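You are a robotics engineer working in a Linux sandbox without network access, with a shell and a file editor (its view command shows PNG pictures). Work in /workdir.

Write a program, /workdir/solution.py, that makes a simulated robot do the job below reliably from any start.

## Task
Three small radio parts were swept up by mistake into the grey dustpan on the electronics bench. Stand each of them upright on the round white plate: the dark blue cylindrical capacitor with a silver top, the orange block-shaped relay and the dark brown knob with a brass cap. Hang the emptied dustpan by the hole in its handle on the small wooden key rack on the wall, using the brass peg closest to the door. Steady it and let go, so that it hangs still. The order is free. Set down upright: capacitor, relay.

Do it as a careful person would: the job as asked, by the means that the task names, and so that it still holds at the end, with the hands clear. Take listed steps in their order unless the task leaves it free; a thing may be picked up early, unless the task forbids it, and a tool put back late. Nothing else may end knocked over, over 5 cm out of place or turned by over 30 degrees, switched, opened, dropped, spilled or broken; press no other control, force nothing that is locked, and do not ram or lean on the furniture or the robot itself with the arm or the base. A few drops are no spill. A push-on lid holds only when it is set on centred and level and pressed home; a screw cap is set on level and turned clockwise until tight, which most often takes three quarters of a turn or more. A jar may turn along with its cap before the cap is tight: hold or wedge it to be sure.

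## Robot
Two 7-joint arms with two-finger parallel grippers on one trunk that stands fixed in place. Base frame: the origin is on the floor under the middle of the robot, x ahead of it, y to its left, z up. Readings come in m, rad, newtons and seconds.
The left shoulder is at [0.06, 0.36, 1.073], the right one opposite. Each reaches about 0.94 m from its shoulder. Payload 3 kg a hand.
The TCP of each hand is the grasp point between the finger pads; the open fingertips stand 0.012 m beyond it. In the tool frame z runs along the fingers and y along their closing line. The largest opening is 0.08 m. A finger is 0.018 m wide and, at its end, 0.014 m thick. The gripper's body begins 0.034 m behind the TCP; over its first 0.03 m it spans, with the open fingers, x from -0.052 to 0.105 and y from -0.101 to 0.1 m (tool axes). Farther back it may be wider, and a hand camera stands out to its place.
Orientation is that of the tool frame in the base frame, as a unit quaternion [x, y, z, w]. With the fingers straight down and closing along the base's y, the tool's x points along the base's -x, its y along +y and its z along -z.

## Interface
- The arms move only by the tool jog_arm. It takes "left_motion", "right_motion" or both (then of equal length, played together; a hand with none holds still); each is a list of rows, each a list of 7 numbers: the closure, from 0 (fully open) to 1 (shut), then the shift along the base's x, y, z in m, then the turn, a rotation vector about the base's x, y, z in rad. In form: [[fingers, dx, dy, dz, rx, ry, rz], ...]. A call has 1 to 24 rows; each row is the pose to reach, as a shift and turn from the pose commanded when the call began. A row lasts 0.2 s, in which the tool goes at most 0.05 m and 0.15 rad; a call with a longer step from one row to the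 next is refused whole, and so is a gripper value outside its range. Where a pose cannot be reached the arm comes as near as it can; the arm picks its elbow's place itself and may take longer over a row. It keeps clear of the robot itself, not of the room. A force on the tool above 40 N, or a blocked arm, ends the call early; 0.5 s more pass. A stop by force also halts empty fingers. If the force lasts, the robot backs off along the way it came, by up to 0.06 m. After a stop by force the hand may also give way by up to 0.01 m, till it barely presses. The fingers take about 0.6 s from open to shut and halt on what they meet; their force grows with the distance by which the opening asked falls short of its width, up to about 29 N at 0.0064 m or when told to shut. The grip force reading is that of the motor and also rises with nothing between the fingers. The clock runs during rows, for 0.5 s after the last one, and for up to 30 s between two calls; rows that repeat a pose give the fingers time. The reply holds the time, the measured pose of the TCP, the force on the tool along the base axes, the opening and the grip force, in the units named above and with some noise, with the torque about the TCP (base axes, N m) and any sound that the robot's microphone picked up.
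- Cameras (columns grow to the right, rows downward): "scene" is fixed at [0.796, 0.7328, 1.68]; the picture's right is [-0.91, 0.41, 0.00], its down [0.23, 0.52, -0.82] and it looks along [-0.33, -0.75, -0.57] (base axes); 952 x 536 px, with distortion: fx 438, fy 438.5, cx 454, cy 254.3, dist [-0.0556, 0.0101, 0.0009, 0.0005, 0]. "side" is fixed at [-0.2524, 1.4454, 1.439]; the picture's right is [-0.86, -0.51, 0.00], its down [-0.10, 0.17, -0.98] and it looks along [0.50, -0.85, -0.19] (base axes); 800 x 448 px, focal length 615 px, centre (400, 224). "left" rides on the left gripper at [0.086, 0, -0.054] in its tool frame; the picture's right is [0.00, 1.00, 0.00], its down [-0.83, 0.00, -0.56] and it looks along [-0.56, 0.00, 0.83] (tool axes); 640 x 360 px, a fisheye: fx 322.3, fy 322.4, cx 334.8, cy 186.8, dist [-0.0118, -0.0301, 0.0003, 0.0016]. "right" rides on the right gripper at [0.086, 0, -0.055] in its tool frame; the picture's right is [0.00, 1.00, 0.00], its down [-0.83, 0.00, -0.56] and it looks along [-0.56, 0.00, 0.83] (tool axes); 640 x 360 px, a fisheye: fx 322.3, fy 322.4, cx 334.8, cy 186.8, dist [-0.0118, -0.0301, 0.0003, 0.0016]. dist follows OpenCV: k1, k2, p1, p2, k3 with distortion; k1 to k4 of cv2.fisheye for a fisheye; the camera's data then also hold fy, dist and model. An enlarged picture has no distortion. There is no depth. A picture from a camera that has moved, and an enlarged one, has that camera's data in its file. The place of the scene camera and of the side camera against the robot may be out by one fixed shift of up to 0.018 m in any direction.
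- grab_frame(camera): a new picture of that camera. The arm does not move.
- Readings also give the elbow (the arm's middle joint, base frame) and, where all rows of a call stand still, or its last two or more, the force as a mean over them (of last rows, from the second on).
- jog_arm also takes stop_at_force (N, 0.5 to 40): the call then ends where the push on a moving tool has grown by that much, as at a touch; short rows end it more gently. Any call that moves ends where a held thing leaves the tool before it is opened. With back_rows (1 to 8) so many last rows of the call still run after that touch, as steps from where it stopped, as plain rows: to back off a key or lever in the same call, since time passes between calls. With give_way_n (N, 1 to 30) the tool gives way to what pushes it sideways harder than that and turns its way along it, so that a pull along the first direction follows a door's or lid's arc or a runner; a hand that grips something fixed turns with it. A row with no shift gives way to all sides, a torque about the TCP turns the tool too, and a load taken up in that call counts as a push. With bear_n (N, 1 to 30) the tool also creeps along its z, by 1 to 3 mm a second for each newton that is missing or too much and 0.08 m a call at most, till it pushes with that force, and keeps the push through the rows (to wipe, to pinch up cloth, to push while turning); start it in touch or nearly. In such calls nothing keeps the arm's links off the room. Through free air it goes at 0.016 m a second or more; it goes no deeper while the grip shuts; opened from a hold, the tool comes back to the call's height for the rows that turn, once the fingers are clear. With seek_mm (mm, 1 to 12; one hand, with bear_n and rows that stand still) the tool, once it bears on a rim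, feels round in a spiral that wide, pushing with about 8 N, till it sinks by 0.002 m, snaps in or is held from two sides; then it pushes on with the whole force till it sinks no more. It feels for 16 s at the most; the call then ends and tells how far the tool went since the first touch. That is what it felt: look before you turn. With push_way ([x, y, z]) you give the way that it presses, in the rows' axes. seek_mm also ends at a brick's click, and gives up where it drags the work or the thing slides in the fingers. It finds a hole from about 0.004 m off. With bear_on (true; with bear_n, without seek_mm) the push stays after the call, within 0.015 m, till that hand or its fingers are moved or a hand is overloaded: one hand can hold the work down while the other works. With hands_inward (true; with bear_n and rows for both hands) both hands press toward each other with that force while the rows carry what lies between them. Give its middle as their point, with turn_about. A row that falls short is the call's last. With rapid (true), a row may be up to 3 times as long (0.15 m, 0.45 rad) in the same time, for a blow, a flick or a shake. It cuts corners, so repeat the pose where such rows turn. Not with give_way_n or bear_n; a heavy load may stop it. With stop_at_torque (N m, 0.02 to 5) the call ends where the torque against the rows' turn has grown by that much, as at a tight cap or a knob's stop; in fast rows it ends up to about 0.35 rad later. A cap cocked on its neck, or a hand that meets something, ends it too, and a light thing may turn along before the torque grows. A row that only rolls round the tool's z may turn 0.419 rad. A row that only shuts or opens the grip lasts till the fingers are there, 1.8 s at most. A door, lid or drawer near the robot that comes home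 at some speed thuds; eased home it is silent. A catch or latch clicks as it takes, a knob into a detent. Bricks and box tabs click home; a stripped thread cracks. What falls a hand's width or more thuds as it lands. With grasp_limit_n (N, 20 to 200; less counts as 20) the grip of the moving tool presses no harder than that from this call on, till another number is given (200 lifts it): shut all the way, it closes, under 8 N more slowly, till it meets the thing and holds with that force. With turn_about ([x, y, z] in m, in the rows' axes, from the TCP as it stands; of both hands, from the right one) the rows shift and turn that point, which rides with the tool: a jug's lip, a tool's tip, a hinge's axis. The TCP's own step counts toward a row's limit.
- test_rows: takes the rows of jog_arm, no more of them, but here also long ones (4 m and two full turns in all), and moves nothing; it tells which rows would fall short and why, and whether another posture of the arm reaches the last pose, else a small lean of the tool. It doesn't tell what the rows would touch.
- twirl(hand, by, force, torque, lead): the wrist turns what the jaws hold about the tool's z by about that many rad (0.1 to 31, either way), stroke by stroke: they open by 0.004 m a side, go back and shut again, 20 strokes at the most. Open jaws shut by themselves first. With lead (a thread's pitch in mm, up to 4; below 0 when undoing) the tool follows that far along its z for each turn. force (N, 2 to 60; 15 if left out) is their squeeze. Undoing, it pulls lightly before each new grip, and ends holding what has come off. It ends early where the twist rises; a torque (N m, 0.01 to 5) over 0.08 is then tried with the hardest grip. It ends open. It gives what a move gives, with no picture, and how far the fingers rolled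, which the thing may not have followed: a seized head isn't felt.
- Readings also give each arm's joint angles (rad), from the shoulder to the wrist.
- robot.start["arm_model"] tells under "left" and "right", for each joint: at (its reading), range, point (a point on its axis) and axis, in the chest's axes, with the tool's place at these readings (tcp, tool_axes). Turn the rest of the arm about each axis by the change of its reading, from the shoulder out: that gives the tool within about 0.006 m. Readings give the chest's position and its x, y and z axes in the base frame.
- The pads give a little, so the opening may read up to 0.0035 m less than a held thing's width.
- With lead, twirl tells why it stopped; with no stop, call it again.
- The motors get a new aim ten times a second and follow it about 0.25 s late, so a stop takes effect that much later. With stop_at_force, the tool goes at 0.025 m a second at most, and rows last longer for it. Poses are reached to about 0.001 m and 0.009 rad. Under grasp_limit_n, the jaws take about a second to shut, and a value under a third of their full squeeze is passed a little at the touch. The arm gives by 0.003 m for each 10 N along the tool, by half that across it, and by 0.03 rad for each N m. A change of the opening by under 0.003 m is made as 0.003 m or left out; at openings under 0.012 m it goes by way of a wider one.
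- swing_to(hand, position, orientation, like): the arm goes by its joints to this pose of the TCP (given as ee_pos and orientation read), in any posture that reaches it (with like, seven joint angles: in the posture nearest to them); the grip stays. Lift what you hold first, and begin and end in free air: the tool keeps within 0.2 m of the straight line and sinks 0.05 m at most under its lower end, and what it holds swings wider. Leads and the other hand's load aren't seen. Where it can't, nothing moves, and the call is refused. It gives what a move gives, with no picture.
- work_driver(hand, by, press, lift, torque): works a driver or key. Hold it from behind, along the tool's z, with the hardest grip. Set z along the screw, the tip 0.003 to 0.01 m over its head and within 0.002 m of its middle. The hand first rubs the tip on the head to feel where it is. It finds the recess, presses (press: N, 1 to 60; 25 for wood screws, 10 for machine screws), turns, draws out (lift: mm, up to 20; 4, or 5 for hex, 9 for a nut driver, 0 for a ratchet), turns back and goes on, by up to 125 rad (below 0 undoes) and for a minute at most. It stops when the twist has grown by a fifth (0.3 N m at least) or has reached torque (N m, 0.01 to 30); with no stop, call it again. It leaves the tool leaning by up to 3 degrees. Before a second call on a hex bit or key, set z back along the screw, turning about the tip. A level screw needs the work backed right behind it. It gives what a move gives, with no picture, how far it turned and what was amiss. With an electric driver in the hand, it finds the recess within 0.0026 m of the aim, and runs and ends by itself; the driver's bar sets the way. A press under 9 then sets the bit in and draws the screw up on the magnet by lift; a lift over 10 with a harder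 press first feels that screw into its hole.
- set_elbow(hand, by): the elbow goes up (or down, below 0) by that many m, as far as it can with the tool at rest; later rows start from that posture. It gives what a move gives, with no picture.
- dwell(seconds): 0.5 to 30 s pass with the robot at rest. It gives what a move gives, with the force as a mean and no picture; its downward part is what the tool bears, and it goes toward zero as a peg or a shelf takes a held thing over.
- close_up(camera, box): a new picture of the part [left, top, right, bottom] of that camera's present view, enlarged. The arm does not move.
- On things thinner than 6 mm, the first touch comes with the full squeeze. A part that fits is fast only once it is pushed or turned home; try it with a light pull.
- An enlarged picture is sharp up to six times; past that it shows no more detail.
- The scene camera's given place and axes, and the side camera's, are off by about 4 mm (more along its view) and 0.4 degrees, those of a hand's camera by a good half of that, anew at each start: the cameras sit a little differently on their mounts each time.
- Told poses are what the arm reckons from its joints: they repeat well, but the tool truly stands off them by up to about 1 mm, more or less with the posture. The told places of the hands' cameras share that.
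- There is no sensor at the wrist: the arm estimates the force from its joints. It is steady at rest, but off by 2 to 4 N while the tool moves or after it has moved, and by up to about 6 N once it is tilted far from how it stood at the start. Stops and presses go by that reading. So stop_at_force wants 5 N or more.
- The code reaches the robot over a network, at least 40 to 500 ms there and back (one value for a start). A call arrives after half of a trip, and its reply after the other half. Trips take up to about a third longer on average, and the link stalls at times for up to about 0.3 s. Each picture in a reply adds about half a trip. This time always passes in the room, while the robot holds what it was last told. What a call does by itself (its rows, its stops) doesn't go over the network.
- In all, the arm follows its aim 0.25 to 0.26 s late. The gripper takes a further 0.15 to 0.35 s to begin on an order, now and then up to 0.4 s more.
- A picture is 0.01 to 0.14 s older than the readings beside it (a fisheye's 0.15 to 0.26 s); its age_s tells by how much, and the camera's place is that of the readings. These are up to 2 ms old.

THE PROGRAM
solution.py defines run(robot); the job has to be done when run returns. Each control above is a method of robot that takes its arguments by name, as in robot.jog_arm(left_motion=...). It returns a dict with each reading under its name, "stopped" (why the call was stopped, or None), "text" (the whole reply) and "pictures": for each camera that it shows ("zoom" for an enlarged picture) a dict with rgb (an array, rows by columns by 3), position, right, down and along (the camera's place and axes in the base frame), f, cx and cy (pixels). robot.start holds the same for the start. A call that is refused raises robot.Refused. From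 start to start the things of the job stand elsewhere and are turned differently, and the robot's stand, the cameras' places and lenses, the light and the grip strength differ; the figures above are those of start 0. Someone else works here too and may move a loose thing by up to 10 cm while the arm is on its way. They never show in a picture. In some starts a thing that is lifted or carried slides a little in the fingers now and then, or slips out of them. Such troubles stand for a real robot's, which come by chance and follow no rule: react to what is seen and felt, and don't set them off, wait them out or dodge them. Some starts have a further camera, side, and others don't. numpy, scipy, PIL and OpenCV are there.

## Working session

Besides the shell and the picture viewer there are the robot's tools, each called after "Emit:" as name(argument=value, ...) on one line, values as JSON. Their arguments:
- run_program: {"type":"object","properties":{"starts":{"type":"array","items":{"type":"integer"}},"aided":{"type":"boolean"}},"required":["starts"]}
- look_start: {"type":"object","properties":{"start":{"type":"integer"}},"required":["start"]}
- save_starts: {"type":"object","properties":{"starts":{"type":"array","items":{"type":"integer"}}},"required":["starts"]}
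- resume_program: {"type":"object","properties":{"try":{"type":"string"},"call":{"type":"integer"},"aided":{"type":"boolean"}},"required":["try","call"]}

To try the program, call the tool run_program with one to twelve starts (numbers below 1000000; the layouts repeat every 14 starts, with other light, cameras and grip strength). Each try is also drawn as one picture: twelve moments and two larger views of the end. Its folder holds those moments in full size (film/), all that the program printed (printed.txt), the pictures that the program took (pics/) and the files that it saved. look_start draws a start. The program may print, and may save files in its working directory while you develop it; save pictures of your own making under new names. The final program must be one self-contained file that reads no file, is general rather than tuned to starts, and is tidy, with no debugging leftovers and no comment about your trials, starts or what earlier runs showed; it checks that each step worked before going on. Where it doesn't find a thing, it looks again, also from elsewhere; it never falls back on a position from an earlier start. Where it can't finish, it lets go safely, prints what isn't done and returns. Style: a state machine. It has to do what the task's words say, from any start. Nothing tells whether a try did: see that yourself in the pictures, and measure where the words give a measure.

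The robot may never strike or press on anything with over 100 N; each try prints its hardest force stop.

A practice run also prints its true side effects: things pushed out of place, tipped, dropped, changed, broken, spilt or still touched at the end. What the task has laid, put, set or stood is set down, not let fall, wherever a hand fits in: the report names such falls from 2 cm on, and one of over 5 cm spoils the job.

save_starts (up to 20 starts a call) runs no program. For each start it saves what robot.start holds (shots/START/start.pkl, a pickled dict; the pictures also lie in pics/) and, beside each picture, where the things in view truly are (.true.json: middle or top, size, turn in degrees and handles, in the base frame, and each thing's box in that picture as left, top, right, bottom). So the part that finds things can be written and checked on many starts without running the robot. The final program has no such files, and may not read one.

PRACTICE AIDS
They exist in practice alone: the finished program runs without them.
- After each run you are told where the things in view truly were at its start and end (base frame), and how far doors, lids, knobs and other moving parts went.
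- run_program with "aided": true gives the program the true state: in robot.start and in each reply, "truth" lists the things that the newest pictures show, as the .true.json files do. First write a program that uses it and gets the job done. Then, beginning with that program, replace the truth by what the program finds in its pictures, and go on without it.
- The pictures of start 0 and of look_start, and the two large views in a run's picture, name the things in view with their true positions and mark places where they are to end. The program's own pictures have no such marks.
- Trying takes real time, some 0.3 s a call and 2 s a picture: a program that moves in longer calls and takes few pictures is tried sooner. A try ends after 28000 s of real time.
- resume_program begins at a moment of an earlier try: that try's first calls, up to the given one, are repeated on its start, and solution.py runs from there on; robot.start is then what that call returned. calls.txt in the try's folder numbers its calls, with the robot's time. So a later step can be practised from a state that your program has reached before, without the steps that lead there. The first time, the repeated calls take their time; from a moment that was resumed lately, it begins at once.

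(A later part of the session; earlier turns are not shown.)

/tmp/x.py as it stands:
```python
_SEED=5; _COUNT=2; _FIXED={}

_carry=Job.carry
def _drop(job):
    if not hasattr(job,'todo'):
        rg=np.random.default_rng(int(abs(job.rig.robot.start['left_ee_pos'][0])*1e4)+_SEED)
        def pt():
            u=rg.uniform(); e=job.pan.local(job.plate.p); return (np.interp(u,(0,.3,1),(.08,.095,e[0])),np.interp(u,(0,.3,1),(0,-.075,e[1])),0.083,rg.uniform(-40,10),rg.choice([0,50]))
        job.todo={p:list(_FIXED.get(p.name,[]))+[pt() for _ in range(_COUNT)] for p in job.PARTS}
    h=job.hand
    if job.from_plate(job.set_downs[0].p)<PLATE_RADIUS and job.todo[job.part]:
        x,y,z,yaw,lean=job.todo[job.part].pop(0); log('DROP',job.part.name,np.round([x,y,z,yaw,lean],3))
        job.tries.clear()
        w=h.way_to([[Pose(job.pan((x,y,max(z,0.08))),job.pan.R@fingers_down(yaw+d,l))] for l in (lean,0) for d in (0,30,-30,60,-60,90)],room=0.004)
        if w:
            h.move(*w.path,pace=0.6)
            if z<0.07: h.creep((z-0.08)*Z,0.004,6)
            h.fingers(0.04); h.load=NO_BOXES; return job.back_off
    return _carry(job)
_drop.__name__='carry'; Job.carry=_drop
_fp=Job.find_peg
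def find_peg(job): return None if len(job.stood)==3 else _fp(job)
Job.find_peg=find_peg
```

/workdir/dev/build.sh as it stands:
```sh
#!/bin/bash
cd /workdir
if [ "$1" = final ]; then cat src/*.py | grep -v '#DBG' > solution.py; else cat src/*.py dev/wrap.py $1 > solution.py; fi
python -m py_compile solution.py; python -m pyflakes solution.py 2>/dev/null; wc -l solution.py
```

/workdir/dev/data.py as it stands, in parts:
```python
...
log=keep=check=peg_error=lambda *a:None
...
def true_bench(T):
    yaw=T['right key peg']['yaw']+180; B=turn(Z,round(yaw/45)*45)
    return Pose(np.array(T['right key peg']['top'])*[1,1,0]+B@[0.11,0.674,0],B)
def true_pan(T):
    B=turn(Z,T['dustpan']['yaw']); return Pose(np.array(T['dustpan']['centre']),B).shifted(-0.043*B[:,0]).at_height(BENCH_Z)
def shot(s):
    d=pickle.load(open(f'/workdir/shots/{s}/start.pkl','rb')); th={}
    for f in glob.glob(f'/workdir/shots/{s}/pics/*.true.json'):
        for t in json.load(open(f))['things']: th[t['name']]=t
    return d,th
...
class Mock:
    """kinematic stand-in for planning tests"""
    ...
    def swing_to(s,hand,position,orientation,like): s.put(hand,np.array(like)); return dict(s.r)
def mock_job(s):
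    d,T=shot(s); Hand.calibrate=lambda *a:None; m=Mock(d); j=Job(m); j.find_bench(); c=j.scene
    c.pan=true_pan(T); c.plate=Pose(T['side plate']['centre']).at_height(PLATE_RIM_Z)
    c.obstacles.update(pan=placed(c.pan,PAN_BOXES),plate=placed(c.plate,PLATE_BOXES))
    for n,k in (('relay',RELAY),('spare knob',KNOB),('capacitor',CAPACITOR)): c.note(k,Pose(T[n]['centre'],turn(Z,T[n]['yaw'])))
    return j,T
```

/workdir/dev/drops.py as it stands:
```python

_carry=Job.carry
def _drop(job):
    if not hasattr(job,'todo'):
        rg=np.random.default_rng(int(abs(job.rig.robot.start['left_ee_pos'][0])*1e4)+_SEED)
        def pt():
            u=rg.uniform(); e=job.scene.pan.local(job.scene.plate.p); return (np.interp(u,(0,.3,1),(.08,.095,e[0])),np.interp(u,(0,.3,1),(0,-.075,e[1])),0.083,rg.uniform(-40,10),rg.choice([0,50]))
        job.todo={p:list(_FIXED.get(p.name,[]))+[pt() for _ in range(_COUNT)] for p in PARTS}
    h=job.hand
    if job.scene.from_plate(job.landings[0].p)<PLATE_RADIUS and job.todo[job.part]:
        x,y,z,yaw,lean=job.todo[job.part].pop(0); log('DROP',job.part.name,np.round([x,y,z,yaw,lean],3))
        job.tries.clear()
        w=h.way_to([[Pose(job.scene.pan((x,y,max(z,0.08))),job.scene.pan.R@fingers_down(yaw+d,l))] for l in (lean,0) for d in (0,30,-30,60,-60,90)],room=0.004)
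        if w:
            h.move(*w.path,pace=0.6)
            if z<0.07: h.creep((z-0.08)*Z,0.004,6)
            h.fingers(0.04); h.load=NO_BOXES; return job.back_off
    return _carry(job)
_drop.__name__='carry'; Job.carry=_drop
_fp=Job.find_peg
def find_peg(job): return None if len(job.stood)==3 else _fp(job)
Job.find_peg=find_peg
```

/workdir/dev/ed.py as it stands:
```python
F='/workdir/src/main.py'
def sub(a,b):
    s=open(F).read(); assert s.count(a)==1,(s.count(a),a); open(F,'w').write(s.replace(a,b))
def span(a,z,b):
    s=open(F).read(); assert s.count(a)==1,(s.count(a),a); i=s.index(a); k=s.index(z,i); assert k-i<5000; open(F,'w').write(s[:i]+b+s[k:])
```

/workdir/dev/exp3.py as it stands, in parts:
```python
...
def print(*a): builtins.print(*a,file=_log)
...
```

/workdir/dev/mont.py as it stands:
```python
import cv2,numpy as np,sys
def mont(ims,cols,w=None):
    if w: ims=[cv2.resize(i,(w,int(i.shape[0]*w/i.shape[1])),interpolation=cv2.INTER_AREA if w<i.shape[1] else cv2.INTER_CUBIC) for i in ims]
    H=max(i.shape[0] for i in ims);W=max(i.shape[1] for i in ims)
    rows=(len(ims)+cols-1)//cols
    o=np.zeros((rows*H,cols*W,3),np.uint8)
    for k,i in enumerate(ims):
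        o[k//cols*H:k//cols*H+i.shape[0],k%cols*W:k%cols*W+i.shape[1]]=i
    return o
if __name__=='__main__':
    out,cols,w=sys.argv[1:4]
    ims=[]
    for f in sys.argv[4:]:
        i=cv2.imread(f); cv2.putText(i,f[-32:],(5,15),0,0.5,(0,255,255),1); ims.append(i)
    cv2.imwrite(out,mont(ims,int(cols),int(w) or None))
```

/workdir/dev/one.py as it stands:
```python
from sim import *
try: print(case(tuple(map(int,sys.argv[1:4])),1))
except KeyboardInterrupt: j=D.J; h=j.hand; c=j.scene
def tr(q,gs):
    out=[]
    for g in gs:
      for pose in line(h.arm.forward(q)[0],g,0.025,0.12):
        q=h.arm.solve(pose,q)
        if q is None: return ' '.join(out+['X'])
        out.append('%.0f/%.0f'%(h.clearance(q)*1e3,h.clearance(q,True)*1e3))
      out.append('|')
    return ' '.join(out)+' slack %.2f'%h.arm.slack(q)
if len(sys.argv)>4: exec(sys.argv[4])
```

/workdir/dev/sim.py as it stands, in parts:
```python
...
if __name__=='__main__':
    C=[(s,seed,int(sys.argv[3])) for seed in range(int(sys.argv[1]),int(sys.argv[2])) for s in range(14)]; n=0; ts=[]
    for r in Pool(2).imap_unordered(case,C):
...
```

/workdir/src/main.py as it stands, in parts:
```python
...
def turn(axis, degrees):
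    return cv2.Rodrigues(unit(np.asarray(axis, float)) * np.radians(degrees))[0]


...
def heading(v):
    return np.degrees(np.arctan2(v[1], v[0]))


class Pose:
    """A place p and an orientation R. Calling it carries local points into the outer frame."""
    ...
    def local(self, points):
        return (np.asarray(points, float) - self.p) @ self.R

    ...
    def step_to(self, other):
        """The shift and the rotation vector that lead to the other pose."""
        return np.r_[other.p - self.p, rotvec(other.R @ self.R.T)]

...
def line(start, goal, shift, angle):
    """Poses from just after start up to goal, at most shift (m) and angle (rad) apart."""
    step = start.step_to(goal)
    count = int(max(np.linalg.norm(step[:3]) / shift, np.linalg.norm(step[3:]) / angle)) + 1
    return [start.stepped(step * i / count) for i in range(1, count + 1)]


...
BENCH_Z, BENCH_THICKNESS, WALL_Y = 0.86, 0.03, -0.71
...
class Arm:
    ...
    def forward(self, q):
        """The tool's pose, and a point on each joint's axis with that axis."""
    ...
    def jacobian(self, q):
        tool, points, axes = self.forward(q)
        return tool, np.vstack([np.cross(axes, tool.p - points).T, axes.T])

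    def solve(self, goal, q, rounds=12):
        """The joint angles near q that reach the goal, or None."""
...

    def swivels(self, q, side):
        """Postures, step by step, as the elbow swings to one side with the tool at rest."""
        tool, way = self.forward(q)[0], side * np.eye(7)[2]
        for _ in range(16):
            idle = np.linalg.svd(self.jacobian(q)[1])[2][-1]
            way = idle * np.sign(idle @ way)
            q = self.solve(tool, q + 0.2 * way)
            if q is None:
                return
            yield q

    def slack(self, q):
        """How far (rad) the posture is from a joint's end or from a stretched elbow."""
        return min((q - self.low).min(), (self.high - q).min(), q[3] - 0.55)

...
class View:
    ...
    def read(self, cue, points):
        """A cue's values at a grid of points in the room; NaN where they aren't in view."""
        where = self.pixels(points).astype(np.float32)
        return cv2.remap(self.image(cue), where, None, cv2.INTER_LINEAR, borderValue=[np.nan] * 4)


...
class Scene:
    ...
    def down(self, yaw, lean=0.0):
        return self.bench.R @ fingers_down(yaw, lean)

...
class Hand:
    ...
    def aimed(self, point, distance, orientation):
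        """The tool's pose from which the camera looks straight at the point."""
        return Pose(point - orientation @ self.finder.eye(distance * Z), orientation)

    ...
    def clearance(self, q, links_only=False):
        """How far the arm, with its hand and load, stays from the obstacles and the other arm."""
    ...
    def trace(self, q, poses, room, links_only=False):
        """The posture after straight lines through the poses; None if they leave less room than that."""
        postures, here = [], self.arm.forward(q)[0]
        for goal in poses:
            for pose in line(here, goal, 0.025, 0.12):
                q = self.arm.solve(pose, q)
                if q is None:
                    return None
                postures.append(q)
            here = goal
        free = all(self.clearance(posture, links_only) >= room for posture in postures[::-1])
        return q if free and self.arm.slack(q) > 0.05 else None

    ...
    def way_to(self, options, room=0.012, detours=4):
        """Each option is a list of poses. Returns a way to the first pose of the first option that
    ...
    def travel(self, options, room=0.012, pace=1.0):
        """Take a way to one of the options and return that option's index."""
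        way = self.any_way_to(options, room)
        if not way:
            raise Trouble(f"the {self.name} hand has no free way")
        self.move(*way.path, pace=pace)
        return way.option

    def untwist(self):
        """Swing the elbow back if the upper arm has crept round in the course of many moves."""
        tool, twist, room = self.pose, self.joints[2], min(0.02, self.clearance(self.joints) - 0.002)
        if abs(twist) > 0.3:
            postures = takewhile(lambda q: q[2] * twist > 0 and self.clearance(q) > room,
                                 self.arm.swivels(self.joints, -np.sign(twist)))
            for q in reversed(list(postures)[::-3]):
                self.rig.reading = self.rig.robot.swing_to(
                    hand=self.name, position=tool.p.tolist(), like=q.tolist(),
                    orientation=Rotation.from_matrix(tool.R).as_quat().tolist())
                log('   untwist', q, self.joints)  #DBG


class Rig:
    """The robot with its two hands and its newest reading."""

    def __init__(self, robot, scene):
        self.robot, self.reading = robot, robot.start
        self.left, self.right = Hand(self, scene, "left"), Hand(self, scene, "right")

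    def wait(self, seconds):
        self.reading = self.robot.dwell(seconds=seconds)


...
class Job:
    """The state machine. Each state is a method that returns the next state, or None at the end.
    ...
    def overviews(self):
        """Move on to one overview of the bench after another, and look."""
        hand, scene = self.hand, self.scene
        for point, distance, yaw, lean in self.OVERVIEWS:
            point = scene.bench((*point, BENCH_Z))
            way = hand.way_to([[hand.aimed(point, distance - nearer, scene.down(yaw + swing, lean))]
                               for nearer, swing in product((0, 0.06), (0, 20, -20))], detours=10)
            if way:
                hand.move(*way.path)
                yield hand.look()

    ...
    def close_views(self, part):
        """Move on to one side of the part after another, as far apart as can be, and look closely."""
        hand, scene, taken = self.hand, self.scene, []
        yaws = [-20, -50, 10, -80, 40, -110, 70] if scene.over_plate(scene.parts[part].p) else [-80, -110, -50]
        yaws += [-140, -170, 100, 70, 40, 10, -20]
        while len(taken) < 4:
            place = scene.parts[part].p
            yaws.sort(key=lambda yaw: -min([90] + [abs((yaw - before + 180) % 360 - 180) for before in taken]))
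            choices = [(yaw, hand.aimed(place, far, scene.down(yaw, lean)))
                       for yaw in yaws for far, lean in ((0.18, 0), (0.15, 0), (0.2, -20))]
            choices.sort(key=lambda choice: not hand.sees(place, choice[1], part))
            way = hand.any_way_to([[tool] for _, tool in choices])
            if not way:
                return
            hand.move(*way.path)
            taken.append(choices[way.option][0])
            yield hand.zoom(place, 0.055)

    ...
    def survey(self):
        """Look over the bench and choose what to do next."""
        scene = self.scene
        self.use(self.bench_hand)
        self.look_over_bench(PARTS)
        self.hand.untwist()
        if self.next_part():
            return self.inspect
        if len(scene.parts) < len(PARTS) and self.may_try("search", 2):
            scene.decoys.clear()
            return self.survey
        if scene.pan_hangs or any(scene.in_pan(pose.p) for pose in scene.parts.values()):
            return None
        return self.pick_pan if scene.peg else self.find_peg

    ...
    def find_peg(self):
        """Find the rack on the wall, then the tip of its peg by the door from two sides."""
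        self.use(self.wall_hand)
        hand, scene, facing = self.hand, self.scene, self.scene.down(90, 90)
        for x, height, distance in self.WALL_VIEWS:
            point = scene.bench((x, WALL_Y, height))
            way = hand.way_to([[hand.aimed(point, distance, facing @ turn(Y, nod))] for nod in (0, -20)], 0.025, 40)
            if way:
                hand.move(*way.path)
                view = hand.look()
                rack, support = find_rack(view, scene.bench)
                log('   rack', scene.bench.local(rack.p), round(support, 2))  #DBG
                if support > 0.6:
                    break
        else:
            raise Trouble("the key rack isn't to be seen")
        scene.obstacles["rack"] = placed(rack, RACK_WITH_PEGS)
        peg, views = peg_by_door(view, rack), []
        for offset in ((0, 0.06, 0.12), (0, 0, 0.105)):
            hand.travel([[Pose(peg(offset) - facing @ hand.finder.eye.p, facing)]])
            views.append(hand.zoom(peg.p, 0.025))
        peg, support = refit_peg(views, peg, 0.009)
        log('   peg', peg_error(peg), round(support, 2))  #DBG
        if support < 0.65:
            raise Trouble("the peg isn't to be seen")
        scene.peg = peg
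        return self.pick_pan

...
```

```bash
cd /workdir/dev && python - <<'E'
from data import *
for s in range(14):
    d,T=shot(s); B=true_bench(T); o=[]
    for h,y in (('l',0.36),('r',-0.36)):
        sh=np.array([0.06,y,1.073]); o+=[h,B.local(sh)[:2],np.linalg.norm(B([(0.15,-0.3,BENCH_Z),(0,WALL_Y,BENCH_Z)])-sh,axis=1)]
    print(s,round(heading(B.R[:,0])),*o,B.local(true_pan(T).p)[:2])
E
cd ..; for r in runs/017_start* runs/020_start*; do echo -n "$r: "; grep -A9 "STATE find_peg" $r/log.txt | grep " way" | awk '{printf "%s %s/%s d%s p%s r%s; ", $2,$3,$4,$5,$6,$7}'; echo; done; grep -A30 "STATE find_peg" runs/020_start74/log.txt | grep -v pic
```

```text
0 45 l [-0.104  0.202] [0.602 0.942] r [-0.613 -0.307] [0.792 0.764] [ 0.109 -0.19 ]
1 45 l [-0.103  0.152] [0.56  0.894] r [-0.612 -0.357] [0.793 0.738] [ 0.109 -0.19 ]
2 45 l [-0.104  0.202] [0.602 0.942] r [-0.613 -0.307] [0.792 0.764] [ 0.109 -0.19 ]
3 45 l [-0.153  0.202] [0.624 0.949] r [-0.662 -0.307] [0.84  0.804] [ 0.109 -0.19 ]
4 0 l [-0.34  0.25] [0.767 1.04 ] r [-0.34 -0.47] [0.561 0.468] [ 0.109 -0.19 ]
5 45 l [-0.003  0.252] [0.611 0.986] r [-0.512 -0.257] [0.696 0.716] [ 0.109 -0.19 ]
6 45 l [-0.103  0.252] [0.644 0.991] r [-0.612 -0.257] [0.792 0.791] [ 0.109 -0.19 ]
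7 45 l [-0.053  0.152] [0.539 0.889] r [-0.563 -0.357] [0.746 0.697] [ 0.109 -0.19 ]
8 45 l [-0.104  0.202] [0.602 0.942] r [-0.613 -0.307] [0.792 0.764] [ 0.109 -0.19 ]
9 45 l [-0.103  0.152] [0.56  0.894] r [-0.612 -0.357] [0.793 0.738] [ 0.109 -0.19 ]
10 45 l [-0.053  0.152] [0.539 0.889] r [-0.563 -0.357] [0.746 0.697] [ 0.109 -0.19 ]
11 45 l [-0.053  0.152] [0.539 0.889] r [-0.563 -0.357] [0.746 0.697] [ 0.109 -0.19 ]
12 45 l [-0.103  0.102] [0.521 0.846] r [-0.612 -0.407] [0.798 0.716] [ 0.109 -0.19 ]
13 45 l [-0.153  0.153] [0.585 0.902] r [-0.662 -0.357] [0.842 0.78 ] [ 0.109 -0.19 ]
runs/017_start32: left 0/2 d4 p1 r0.025; right 0/2 d40 p3 r0.025; right 0/1 d4 p1 r0.012; right 0/1 d4 p1 r0.012; 
runs/017_start33: left 0/2 d4 p1 r0.025; right 0/2 d40 p1 r0.025; right 0/1 d4 p1 r0.012; right 0/1 d4 p1 r0.012; 
runs/017_start34: left 0/2 d4 p1 r0.025; right 0/2 d40 p1 r0.025; right 0/1 d4 p1 r0.012; right 0/1 d4 p1 r0.012; 
runs/017_start35: left 0/2 d4 p1 r0.025; right 0/2 d40 p1 r0.025; right 0/1 d4 p1 r0.012; right 0/1 d4 p1 r0.012; 
runs/017_start36: left 0/2 d4 p1 r0.025; right 0/2 d40 p1 r0.025; right 0/1 d4 p1 r0.012; right 0/1 d4 p1 r0.012; 
runs/017_start37: left 0/2 d4 p1 r0.025; right 0/2 d40 p1 r0.025; right 0/1 d4 p1 r0.012; right 0/1 d4 p1 r0.012; 
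runs/017_start38: left 0/2 d4 p1 r0.025; right 0/2 d40 p1 r0.025; right 0/1 d4 p1 r0.012; right 0/1 d4 p1 r0.012; 
runs/017_start39: left 0/2 d4 p1 r0.025; right 0/2 d40 p1 r0.025; right 0/1 d4 p1 r0.012; right 0/1 d4 p1 r0.012; 
runs/017_start40: left 0/2 d4 p1 r0.025; right 0/2 d40 p1 r0.025; right 0/1 d4 p1 r0.012; right 0/1 d4 p1 r0.012; 
runs/017_start41: left 0/2 d4 p1 r0.025; right 0/2 d40 p1 r0.025; right 0/1 d4 p1 r0.012; right 0/1 d4 p1 r0.012; 
runs/017_start46: left 0/2 d4 p1 r0.025; right 0/2 d40 p3 r0.025; right 0/1 d4 p1 r0.012; right 0/1 d4 p1 r0.012; 
runs/017_start60: left 0/2 d4 p1 r0.025; right 0/2 d40 p1 r0.025; right 0/1 d200 p2 r0.007; right 0/1 d200 p2 r0.007; 
runs/020_start42: left 0/2 d4 p1 r0.025; right 0/2 d40 p1 r0.025; right 0/1 d4 p1 r0.012; right 0/1 d4 p1 r0.012; 
runs/020_start43: left 0/2 d4 p1 r0.025; right 0/2 d40 p1 r0.025; right 0/1 d4 p1 r0.012; right 0/1 d4 p1 r0.012; 
runs/020_start44: left 0/2 d4 p1 r0.025; right 0/2 d40 p1 r0.025; right 0/1 d4 p1 r0.012; right 0/1 d4 p1 r0.012; 
runs/020_start45: left 0/2 d4 p1 r0.025; right 0/2 d40 p1 r0.025; right 0/1 d4 p1 r0.012; right 0/1 d4 p1 r0.012; 
runs/020_start47: left 0/2 d4 p1 r0.025; right 0/2 d40 p1 r0.025; right 0/1 d4 p1 r0.012; right 0/1 d4 p1 r0.012; 
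runs/020_start74: left 0/2 d4 p1 r0.025; right 0/2 d40 p3 r0.025; right 0/1 d4 p1 r0.012; right 0/1 d4 p1 r0.012; 
STATE find_peg None 172.4 15 call 78
   way left 0 2 4 1 0.025 [-0.362 -0.617 -0.08   1.711 -0.052  2.046 -0.451]
   way right 0 2 40 3 0.025 [ 0.454 -0.883  0.216  2.506 -1.362  2.153 -1.495]
   rack [-0.074 -0.698  1.326] 0.89
   way right 0 1 4 1 0.012 [ 0.45  -1.04   0.013  2.726 -1.503  2.024 -1.442]
   way right 0 1 4 1 0.012 [ 0.441 -1.042  0.009  2.855 -1.449  2.002 -1.304]
   peg [-0.6 -1.5 -0.2] 0.91
   way left 0 2 4 1 0.025 [-0.361 -0.618 -0.08   1.711 -0.052  2.046 -0.451]
   way right 0 2 4 3 0.015 [ 0.265 -0.043  0.339  2.384  0.02   0.798  0.587]
   way right 0 27 4 1 0.012 [0.225 0.047 0.347 2.245 0.112 1.033 0.503]
   lift 0 pan again [ 0.261 -0.778  0.     0.     0.     4.101] 0.95
   width 0.022 32.3
      moved dustpan [0.551, -0.081, 1.017] 0.0 30
STATE carry_pan None 218.0 17 call 96
   held [ 0.099 -0.384 -0.072] [-45.845  -0.231  45.387] 0.73
   way right 0 2 4 1 0.015 [ 0.424 -0.302  0.638  2.217 -0.88   2.436 -0.947]
      moved dustpan [0.425, -0.126, 1.094] 31.0 54
      moved dustpan [0.292, -0.204, 1.181] 89.0 78
   way right 0 1 4 1 0.012 [ 0.478 -0.905  0.17   2.765 -1.266  2.089 -1.236]
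      moved dustpan [0.29, -0.43, 1.182] 90.0 78
STATE aim None 232.1 18 call 100
   held [-0.503  2.817 -0.338] [-46.394  -0.621  41.786] 0.56
      moved dustpan [0.29, -0.507, 1.184] 91.0 75
```

```bash
cd /workdir/dev && python - <<'E'
from ed import *
sub('''        for goal in poses:
            for pose in line(here, goal, 0.025, 0.12):
''','''        for goal in poses:
            if np.linalg.norm(here.step_to(goal)[3:]) > 3:  # half a turn might go either way round
                return None
            for pose in line(here, goal, 0.025, 0.12):
''')
sub('''        hand, scene, facing = self.hand, self.scene, self.scene.down(90, 90)
''','''        hand, scene = self.hand, self.scene
        facings = [scene.down(90 + swing, lean) for swing, lean in product((0, 25, -25), (90, 70))]
''')
sub('''hand.way_to([[hand.aimed(point, distance, facing @ turn(Y, nod))] for nod in (0, -20)], 0.025, 40)''','''hand.way_to([[hand.aimed(point, distance, facing)] for facing in facings], 0.025, 40)''')
sub('''hand.travel([[Pose(peg(offset) - facing @ hand.finder.eye.p, facing)]])''','''hand.travel([[Pose(peg(offset) - facing @ hand.finder.eye.p, facing)] for facing in facings])''')
s=open('sim.py').read()
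s=s.replace("for s in range(14)]; n=0","for s in (eval(sys.argv[4]) if len(sys.argv)>4 else range(14))]; n=0")
open('sim.py','w').write(s)
E
python one.py 8 3 0 2>&1 | grep -v "way" | tail -32 | tr '\n' ';'; time timeout 500 python sim.py 0 10 0 '[4]'
```

```text
STATE find_bench None;STATE survey None;STATE inspect relay;STATE pick relay;   grip -1 (np.float64(0.043800000000000006), 0, np.float64(-162.65214979516225)) 2 8;STATE carry relay;STATE set_down relay;STATE inspect relay;STATE inspect knob;STATE pick knob;   grip -23 (np.float64(0.04152533511528739), 0, np.float64(-197.25445835776455)) 2 8;STATE carry knob;STATE set_down knob;STATE inspect knob;STATE inspect capacitor;STATE pick capacitor;   untwist [ 0.164 -0.144  0.042  2.522  0.009  0.763 -0.412] [ 0.164 -0.144  0.042  2.522  0.009  0.763 -0.412];   grip 0 (np.float64(0.03499775084632334), 0, np.float64(-155.17170555087242)) 2 8;STATE carry capacitor;STATE set_down capacitor;STATE inspect capacitor;STATE survey None;   untwist [-1.831 -0.918  1.342  1.859  0.711  1.768 -0.73 ] [-1.831 -0.918  1.342  1.859  0.711  1.768 -0.73 ];   untwist [-1.971 -1.291  1.184  1.818  0.972  2.025 -0.925] [-1.971 -1.291  1.184  1.818  0.972  2.025 -0.925];   untwist [-2.158 -1.623  0.966  1.781  1.21   2.319 -1.07 ] [-2.158 -1.623  0.966  1.781  1.21   2.319 -1.07 ];STATE find_peg None;   untwist [-2.394 -1.083  0.451  1.602  0.663  2.465 -1.623] [-2.394 -1.083  0.451  1.602  0.663  2.465 -1.623];   untwist [-2.784 -1.218  0.33   1.536  0.768  2.689 -1.951] [-2.784 -1.218  0.33   1.536  0.768  2.689 -1.951];STATE pick_pan None;clean 10 of 10 cpu 24.0 186
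real	3m36.336s
user	6m59.750s
sys	0m0.223s
```

```bash
cd /workdir/dev && python one.py 8 3 0 2>&1 | tail -26 | head -16; cd ..; cat runs/01[5-9]_*/log.txt runs/02*/log.txt | grep " way " | python -c "
import sys,re,numpy as np
Q=np.array([[float(x) for x in l.split('[')[1].split(']')[0].split()] for l in sys.stdin if '[' in l])
print(len(Q)); print(np.percentile(Q,[0,1,50,99,100],axis=0).round(2))"
```

```text
   grip 0 (np.float64(0.03499775084632334), 0, np.float64(-155.17170555087242)) 2 8
STATE carry capacitor
   way left 0 4 0 1 0.008 [ 0.091  0.202  0.115  2.166 -0.033  0.775  1.013]
   way left 0 8 4 2 0.008 [ 0.373  0.791  0.169  1.276 -0.136  1.085  1.342]
STATE set_down capacitor
STATE inspect capacitor
   way left 5 42 4 2 0.012 [ 0.324  0.414  0.237  1.868 -0.441  0.593  0.773]
   way left 6 42 4 2 0.012 [ 0.129  0.826  0.542  1.257 -0.424  1.17  -0.968]
   way left 3 42 4 2 0.012 [-0.078  0.987  0.923  1.216 -0.766  1.286 -3.461]
STATE survey None
   way right 0 3 4 1 0.025 [ 0.577 -0.704 -0.141  1.754 -0.104  2.084  0.418]
   way left 0 6 10 3 0.012 [-1.097 -1.065  0.931  2.457  0.86   1.493 -1.18 ]
   way left 0 6 10 1 0.012 [-1.791 -0.786  1.385  1.872  0.614  1.694 -0.653]
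   untwist [-1.831 -0.918  1.342  1.859  0.711  1.768 -0.73 ] [-1.831 -0.918  1.342  1.859  0.711  1.768 -0.73 ]
   untwist [-1.971 -1.291  1.184  1.818  0.972  2.025 -0.925] [-1.971 -1.291  1.184  1.818  0.972  2.025 -0.925]
   untwist [-2.158 -1.623  0.966  1.781  1.21   2.319 -1.07 ] [-2.158 -1.623  0.966  1.781  1.21   2.319 -1.07 ]
2515
[[-2.48 -1.6  -1.24  0.72 -2.7  -0.39 -3.6 ]
 [-1.38 -1.03 -0.78  0.93 -1.63  0.08 -3.12]
 [ 0.27  0.01  0.01  2.01 -0.04  1.05  0.34]
 [ 1.    1.    1.29  2.84  1.32  2.19  1.96]
 [ 1.27  1.46  2.54  2.98  2.63  2.45  2.03]]
```

```bash
cd /workdir/dev && python - <<'E'
from ed import *
span('    def swivels(self, q, side):','    def slack(','''    def twist(self, q):
        """How far (rad) the two upright shoulder joints have swung the elbow out of its highest place."""
        wrist = self.forward(q)[1][5]
        return q[2] - q[0] + np.radians(heading(wrist - self.shoulder))

    def untwisting(self, q):
        """Postures, step by step, as the elbow swings back up with the tool at rest."""
        tool, side = self.forward(q)[0], np.sign(self.twist(q))
        way = side * (np.eye(7)[0] - np.eye(7)[2])
        for _ in range(24):
            idle = np.linalg.svd(self.jacobian(q)[1])[2][-1]
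            way = idle * np.sign(idle @ way)
            q = self.solve(tool, q + 0.2 * way)
            if q is None or side * self.twist(q) < 0:
                return
            yield q

''')
span('        tool, twist, room = self.pose','            for q in reversed(','''        tool, room = self.pose, min(0.02, self.clearance(self.joints) - 0.002)
        if abs(self.arm.twist(self.joints)) > 0.6:
            postures = takewhile(lambda q: self.clearance(q) > room, self.arm.untwisting(self.joints))
''')
E
python one.py 8 3 0 2>&1 | tail -26 | head -16; cat > /tmp/t.py <<'E'
exec(open('/workdir/dev/data.py').read())
j,T=mock_job(8); h=j.hand
for q in ([-1.791,-0.786,1.385,1.872,0.614,1.694,-0.653],[-0.078,0.987,0.923,1.216,-0.766,1.286,-3.461],[-2.784,-1.218,0.33,1.536,0.768,2.689,-1.951],[0.238,0.118,-0.353,1.776,-0.011,1.511,-0.198]):
    q=np.array(q); Q=[q]+list(h.arm.untwisting(q))[::-3][::-1]; print([round(h.arm.twist(x),2) for x in Q],Q[-1],[np.round((h.arm.forward((a+b)/2)[0].p-h.arm.forward(q)[0].p)*1e3).tolist() for a,b in zip(Q,Q[1:])])
for s in range(14):
    d,T=shot(s); j=Job(Mock(d)); print([round(h.arm.twist(h.joints),2) for h in (j.rig.left,j.rig.right)],end='')
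E
python /tmp/t.py | sed 's/np.float64//g'
```

```text
   way right 0 6 4 1 0.012 [ 0.753 -0.142 -0.157  2.024 -1.65   1.399 -1.253]
   way right 0 6 4 1 0.012 [ 0.749 -0.103 -0.161  2.113 -1.67   1.4   -1.124]
STATE pick_pan None
   way left 1 2 200 2 0.015 [-0.8    1.188  2.802  1.609 -0.65   2.605  1.631]
   way right 0 2 4 2 0.02 [ 0.909  0.512  0.055  1.595 -0.031  1.035  0.189]
   way right 4 27 4 1 0.012 [ 0.901  0.657  0.061  1.323 -0.002  1.369  0.171]
STATE carry_pan None
   way right 0 2 4 1 0.015 [ 1.156 -0.003  0.062  1.982 -1.37   1.958 -1.118]
   way right 0 1 4 1 0.012 [ 0.928 -0.135 -0.198  2.136 -1.599  1.525 -1.139]
STATE aim None
STATE thread None
STATE let_go None
STATE survey None
   way right 0 3 4 1 0.021 [ 0.714 -0.718 -0.196  1.751 -0.148  2.095  0.491]
   untwist [ 0.393 -0.692 -0.063  1.756 -0.046  2.076  0.321] [ 0.393 -0.692 -0.063  1.756 -0.046  2.076  0.321]
   way left 0 6 10 3 0.012 [-0.762  1.554  2.176  1.737 -1.053  2.047  2.003]
[(3.11), (3.1), (3.06), (3.01)] [-2.157 -1.621  0.968  1.781  1.209  2.316 -1.069] [[-0.0, 0.0, 0.0], [-2.0, 4.0, 3.0], [-2.0, 4.0, 5.0]]
[(0.56), (0.17)] [ 0.05   0.876  0.671  1.234 -0.537  1.206 -3.548] [[-2.0, -2.0, -3.0]]
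[(3.33), (3.15), (2.84), (2.43), (1.92), (1.33), (0.72), (0.14)] [ 0.215 -0.692 -0.334  1.701 -0.243  2.092 -0.168] [[-2.0, -1.0, 1.0], [-4.0, -2.0, 3.0], [-5.0, -3.0, 3.0], [-4.0, -3.0, 3.0], [-4.0, -2.0, 3.0], [-3.0, -2.0, 2.0], [-4.0, -2.0, 3.0]]
[(-0.5), (-0.22)] [ 0.101  0.113 -0.208  1.776 -0.026  1.511 -0.186] [[0.0, 0.0, -0.0]]
[(-0.28), (0.64)][(-0.3), (0.45)][(-0.58), (0.45)][(-0.2), (0.44)][(-1.69), (0.25)][(-1.13), (0.35)][(-1.02), (0.33)][(-0.2), (0.43)][(-0.47), (0.33)][(-1.09), (0.39)][(-1.02), (0.56)][(-0.12), (0.47)][(0.07), (0.48)][(-0.34), (0.49)]
```

```bash
cd /workdir/dev && python - <<'E'
from ed import *
sub('''        return q[2] - q[0] + np.radians(heading(wrist - self.shoulder))''','''        return q[2] - q[0] + self.axes[0, 2] * np.radians(heading(wrist - self.shoulder))''')
E
python one.py 8 3 0 2>&1 | tail -32 | head -14; python /tmp/t.py | sed 's/np.float64//g'
```

```text
   way left 0 6 10 3 0.012 [-1.097 -1.065  0.931  2.457  0.86   1.493 -1.18 ]
   way left 0 6 10 1 0.012 [-1.791 -0.786  1.385  1.872  0.614  1.694 -0.653]
   untwist [-1.831 -0.918  1.342  1.859  0.711  1.768 -0.73 ] [-1.831 -0.918  1.342  1.859  0.711  1.768 -0.73 ]
   untwist [-1.971 -1.291  1.184  1.818  0.972  2.025 -0.925] [-1.971 -1.291  1.184  1.818  0.972  2.025 -0.925]
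   untwist [-2.158 -1.623  0.966  1.781  1.21   2.319 -1.07 ] [-2.158 -1.623  0.966  1.781  1.21   2.319 -1.07 ]
STATE find_peg None
   way left 0 2 4 1 0.025 [-2.258 -1.028  0.475  1.621  0.615  2.396 -1.519]
   untwist [-1.98  -0.914  0.489  1.653  0.51   2.274 -1.319] [-1.98  -0.914  0.489  1.653  0.51   2.274 -1.319]
   untwist [-1.534 -0.758  0.419  1.688  0.338  2.14  -1.035] [-1.534 -0.758  0.419  1.688  0.338  2.14  -1.035]
   untwist [-1.064 -0.654  0.25   1.707  0.172  2.067 -0.782] [-1.064 -0.654  0.25   1.707  0.172  2.067 -0.782]
   untwist [-0.584 -0.615  0.027  1.713  0.017  2.043 -0.554] [-0.584 -0.615  0.027  1.713  0.017  2.043 -0.554]
   way right 0 6 40 1 0.025 [ 0.828 -0.219 -0.051  1.996 -1.583  1.566 -1.364]
   way right 0 6 4 1 0.012 [ 0.753 -0.142 -0.157  2.024 -1.65   1.399 -1.253]
   way right 0 6 4 1 0.012 [ 0.749 -0.103 -0.161  2.113 -1.67   1.4   -1.124]
[(3.24), (3.25), (3.26), (3.24)] [-2.157 -1.621  0.968  1.781  1.209  2.316 -1.069] [[-0.0, 0.0, 0.0], [-2.0, 4.0, 3.0], [-2.0, 4.0, 5.0]]
[(1.44), (0.87)] [ 0.126  0.834  0.541  1.242 -0.426  1.177 -3.594] [[-5.0, -3.0, -8.0]]
[(2.9), (2.63), (2.22), (1.63), (0.9), (0.09)] [-0.584 -0.615  0.027  1.713  0.018  2.043 -0.554] [[-4.0, -2.0, 3.0], [-4.0, -2.0, 3.0], [-5.0, -3.0, 3.0], [-4.0, -2.0, 3.0], [-4.0, -2.0, 2.0]]
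[(-0.68), (-0.12)] [-0.036  0.111 -0.064  1.776 -0.04   1.512 -0.175] [[0.0, 0.0, -1.0]]
[(0.25), (0.64)][(0.26), (0.45)][(0.39), (0.45)][(0.35), (0.44)][(0.13), (0.25)][(0.42), (0.35)][(0.39), (0.33)][(0.37), (0.43)][(0.38), (0.33)][(0.29), (0.39)][(0.41), (0.56)][(-0.01), (0.47)][(-0.33), (0.48)][(0.33), (0.49)]
```

```bash
cd /workdir/dev && python - <<'E'
from ed import *
span('    def twist(self, q):','    def slack(','''    def untwisting(self, q):
        """Postures, step by step, as the elbow swings back to its highest place with the tool at rest."""
        tool, points, _ = self.forward(q)
        neutral = (self.axes[0, 2] * np.radians(heading(points[5] - self.shoulder)), 0, 0)
        for _ in range(14):
            idle = np.linalg.svd(self.jacobian(q)[1])[2][-1]
            twist = idle[:3] @ (q[:3] - neutral)
            q = self.solve(tool, q - 0.4 * np.sign(twist) * idle)
            if q is None or abs(twist) < 0.35:
                return
            yield q

''')
span('        tool, room = self.pose','\n\nclass Rig','''        tool, room = self.pose, min(0.02, self.clearance(self.joints) - 0.002)
        for q in takewhile(lambda q: self.clearance(q) > room, self.arm.untwisting(self.joints)):
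            self.rig.reading = self.rig.robot.swing_to(hand=self.name, position=tool.p.tolist(), like=q.tolist(),
                                                       orientation=Rotation.from_matrix(tool.R).as_quat().tolist())
            log('   untwist', q, self.joints)  #DBG
''')
E
cat > /tmp/t.py <<'E'
exec(open('/workdir/dev/data.py').read())
j,T=mock_job(8); h=j.hand
for q in ([-1.791,-0.786,1.385,1.872,0.614,1.694,-0.653],[-0.078,0.987,0.923,1.216,-0.766,1.286,-3.461],[-2.784,-1.218,0.33,1.536,0.768,2.689,-1.951],[0.238,0.118,-0.353,1.776,-0.011,1.511,-0.198],[-0.8,1.188,2.802,1.609,-0.65,2.605,1.631],[-1.097,-1.065,0.931,2.457,0.86,1.493,-1.18 ]):
    q=np.array(q); Q=[q]+list(h.arm.untwisting(q)); print(len(Q),Q[-1],[round(np.linalg.norm(h.arm.forward((a+b)/2)[0].p-h.arm.forward(q)[0].p)*1e3) for a,b in zip(Q,Q[1:])])
E
python /tmp/t.py
```

```text
3 [-1.652 -0.269  1.509  1.91   0.2    1.509 -0.306] [2, 1]
2 [ 0.048  0.876  0.673  1.236 -0.538  1.206 -3.547] [4]
9 [-0.434 -0.616 -0.046  1.714 -0.029  2.043 -0.485] [2, 2, 3, 3, 3, 2, 2, 2]
2 [-0.036  0.111 -0.064  1.776 -0.04   1.512 -0.175] [1]
1 [-0.8    1.188  2.802  1.609 -0.65   2.605  1.631] []
6 [ 0.082 -0.548  0.049  2.533  0.076  1.081 -0.519] [3, 3, 3, 2, 2]
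```

```bash
cd /workdir/dev && python - <<'E'
from ed import *
sub('''            point = scene.bench((*point, BENCH_Z))
''','''            hand.untwist()
            point = scene.bench((*point, BENCH_Z))
''')
sub('''        while len(taken) < 4:
''','''        while len(taken) < 4:
            hand.untwist()
''')
E
time timeout 570 python sim.py 3 10 0 '[0,1,2,3,5,6,7,8,9,10,11,12,13]'
```

```text
clean 91 of 91 cpu 5.0 7
real	3m59.018s
user	7m49.301s
sys	0m0.613s
```

```bash
cd /workdir/dev && time timeout 570 python sim.py 10 16 1 '[0,1,2,3,5,6,7,8,9,10,11,12,13]'
```

```text
clean 78 of 78 cpu 6.0 14
real	4m4.020s
user	8m2.136s
sys	0m0.656s
```

```bash
cd /workdir/dev && time timeout 570 python sim.py 10 30 0 '[4]'
```

```text
clean 20 of 20 cpu 22.5 263
real	7m0.201s
user	13m40.117s
sys	0m0.356s
```

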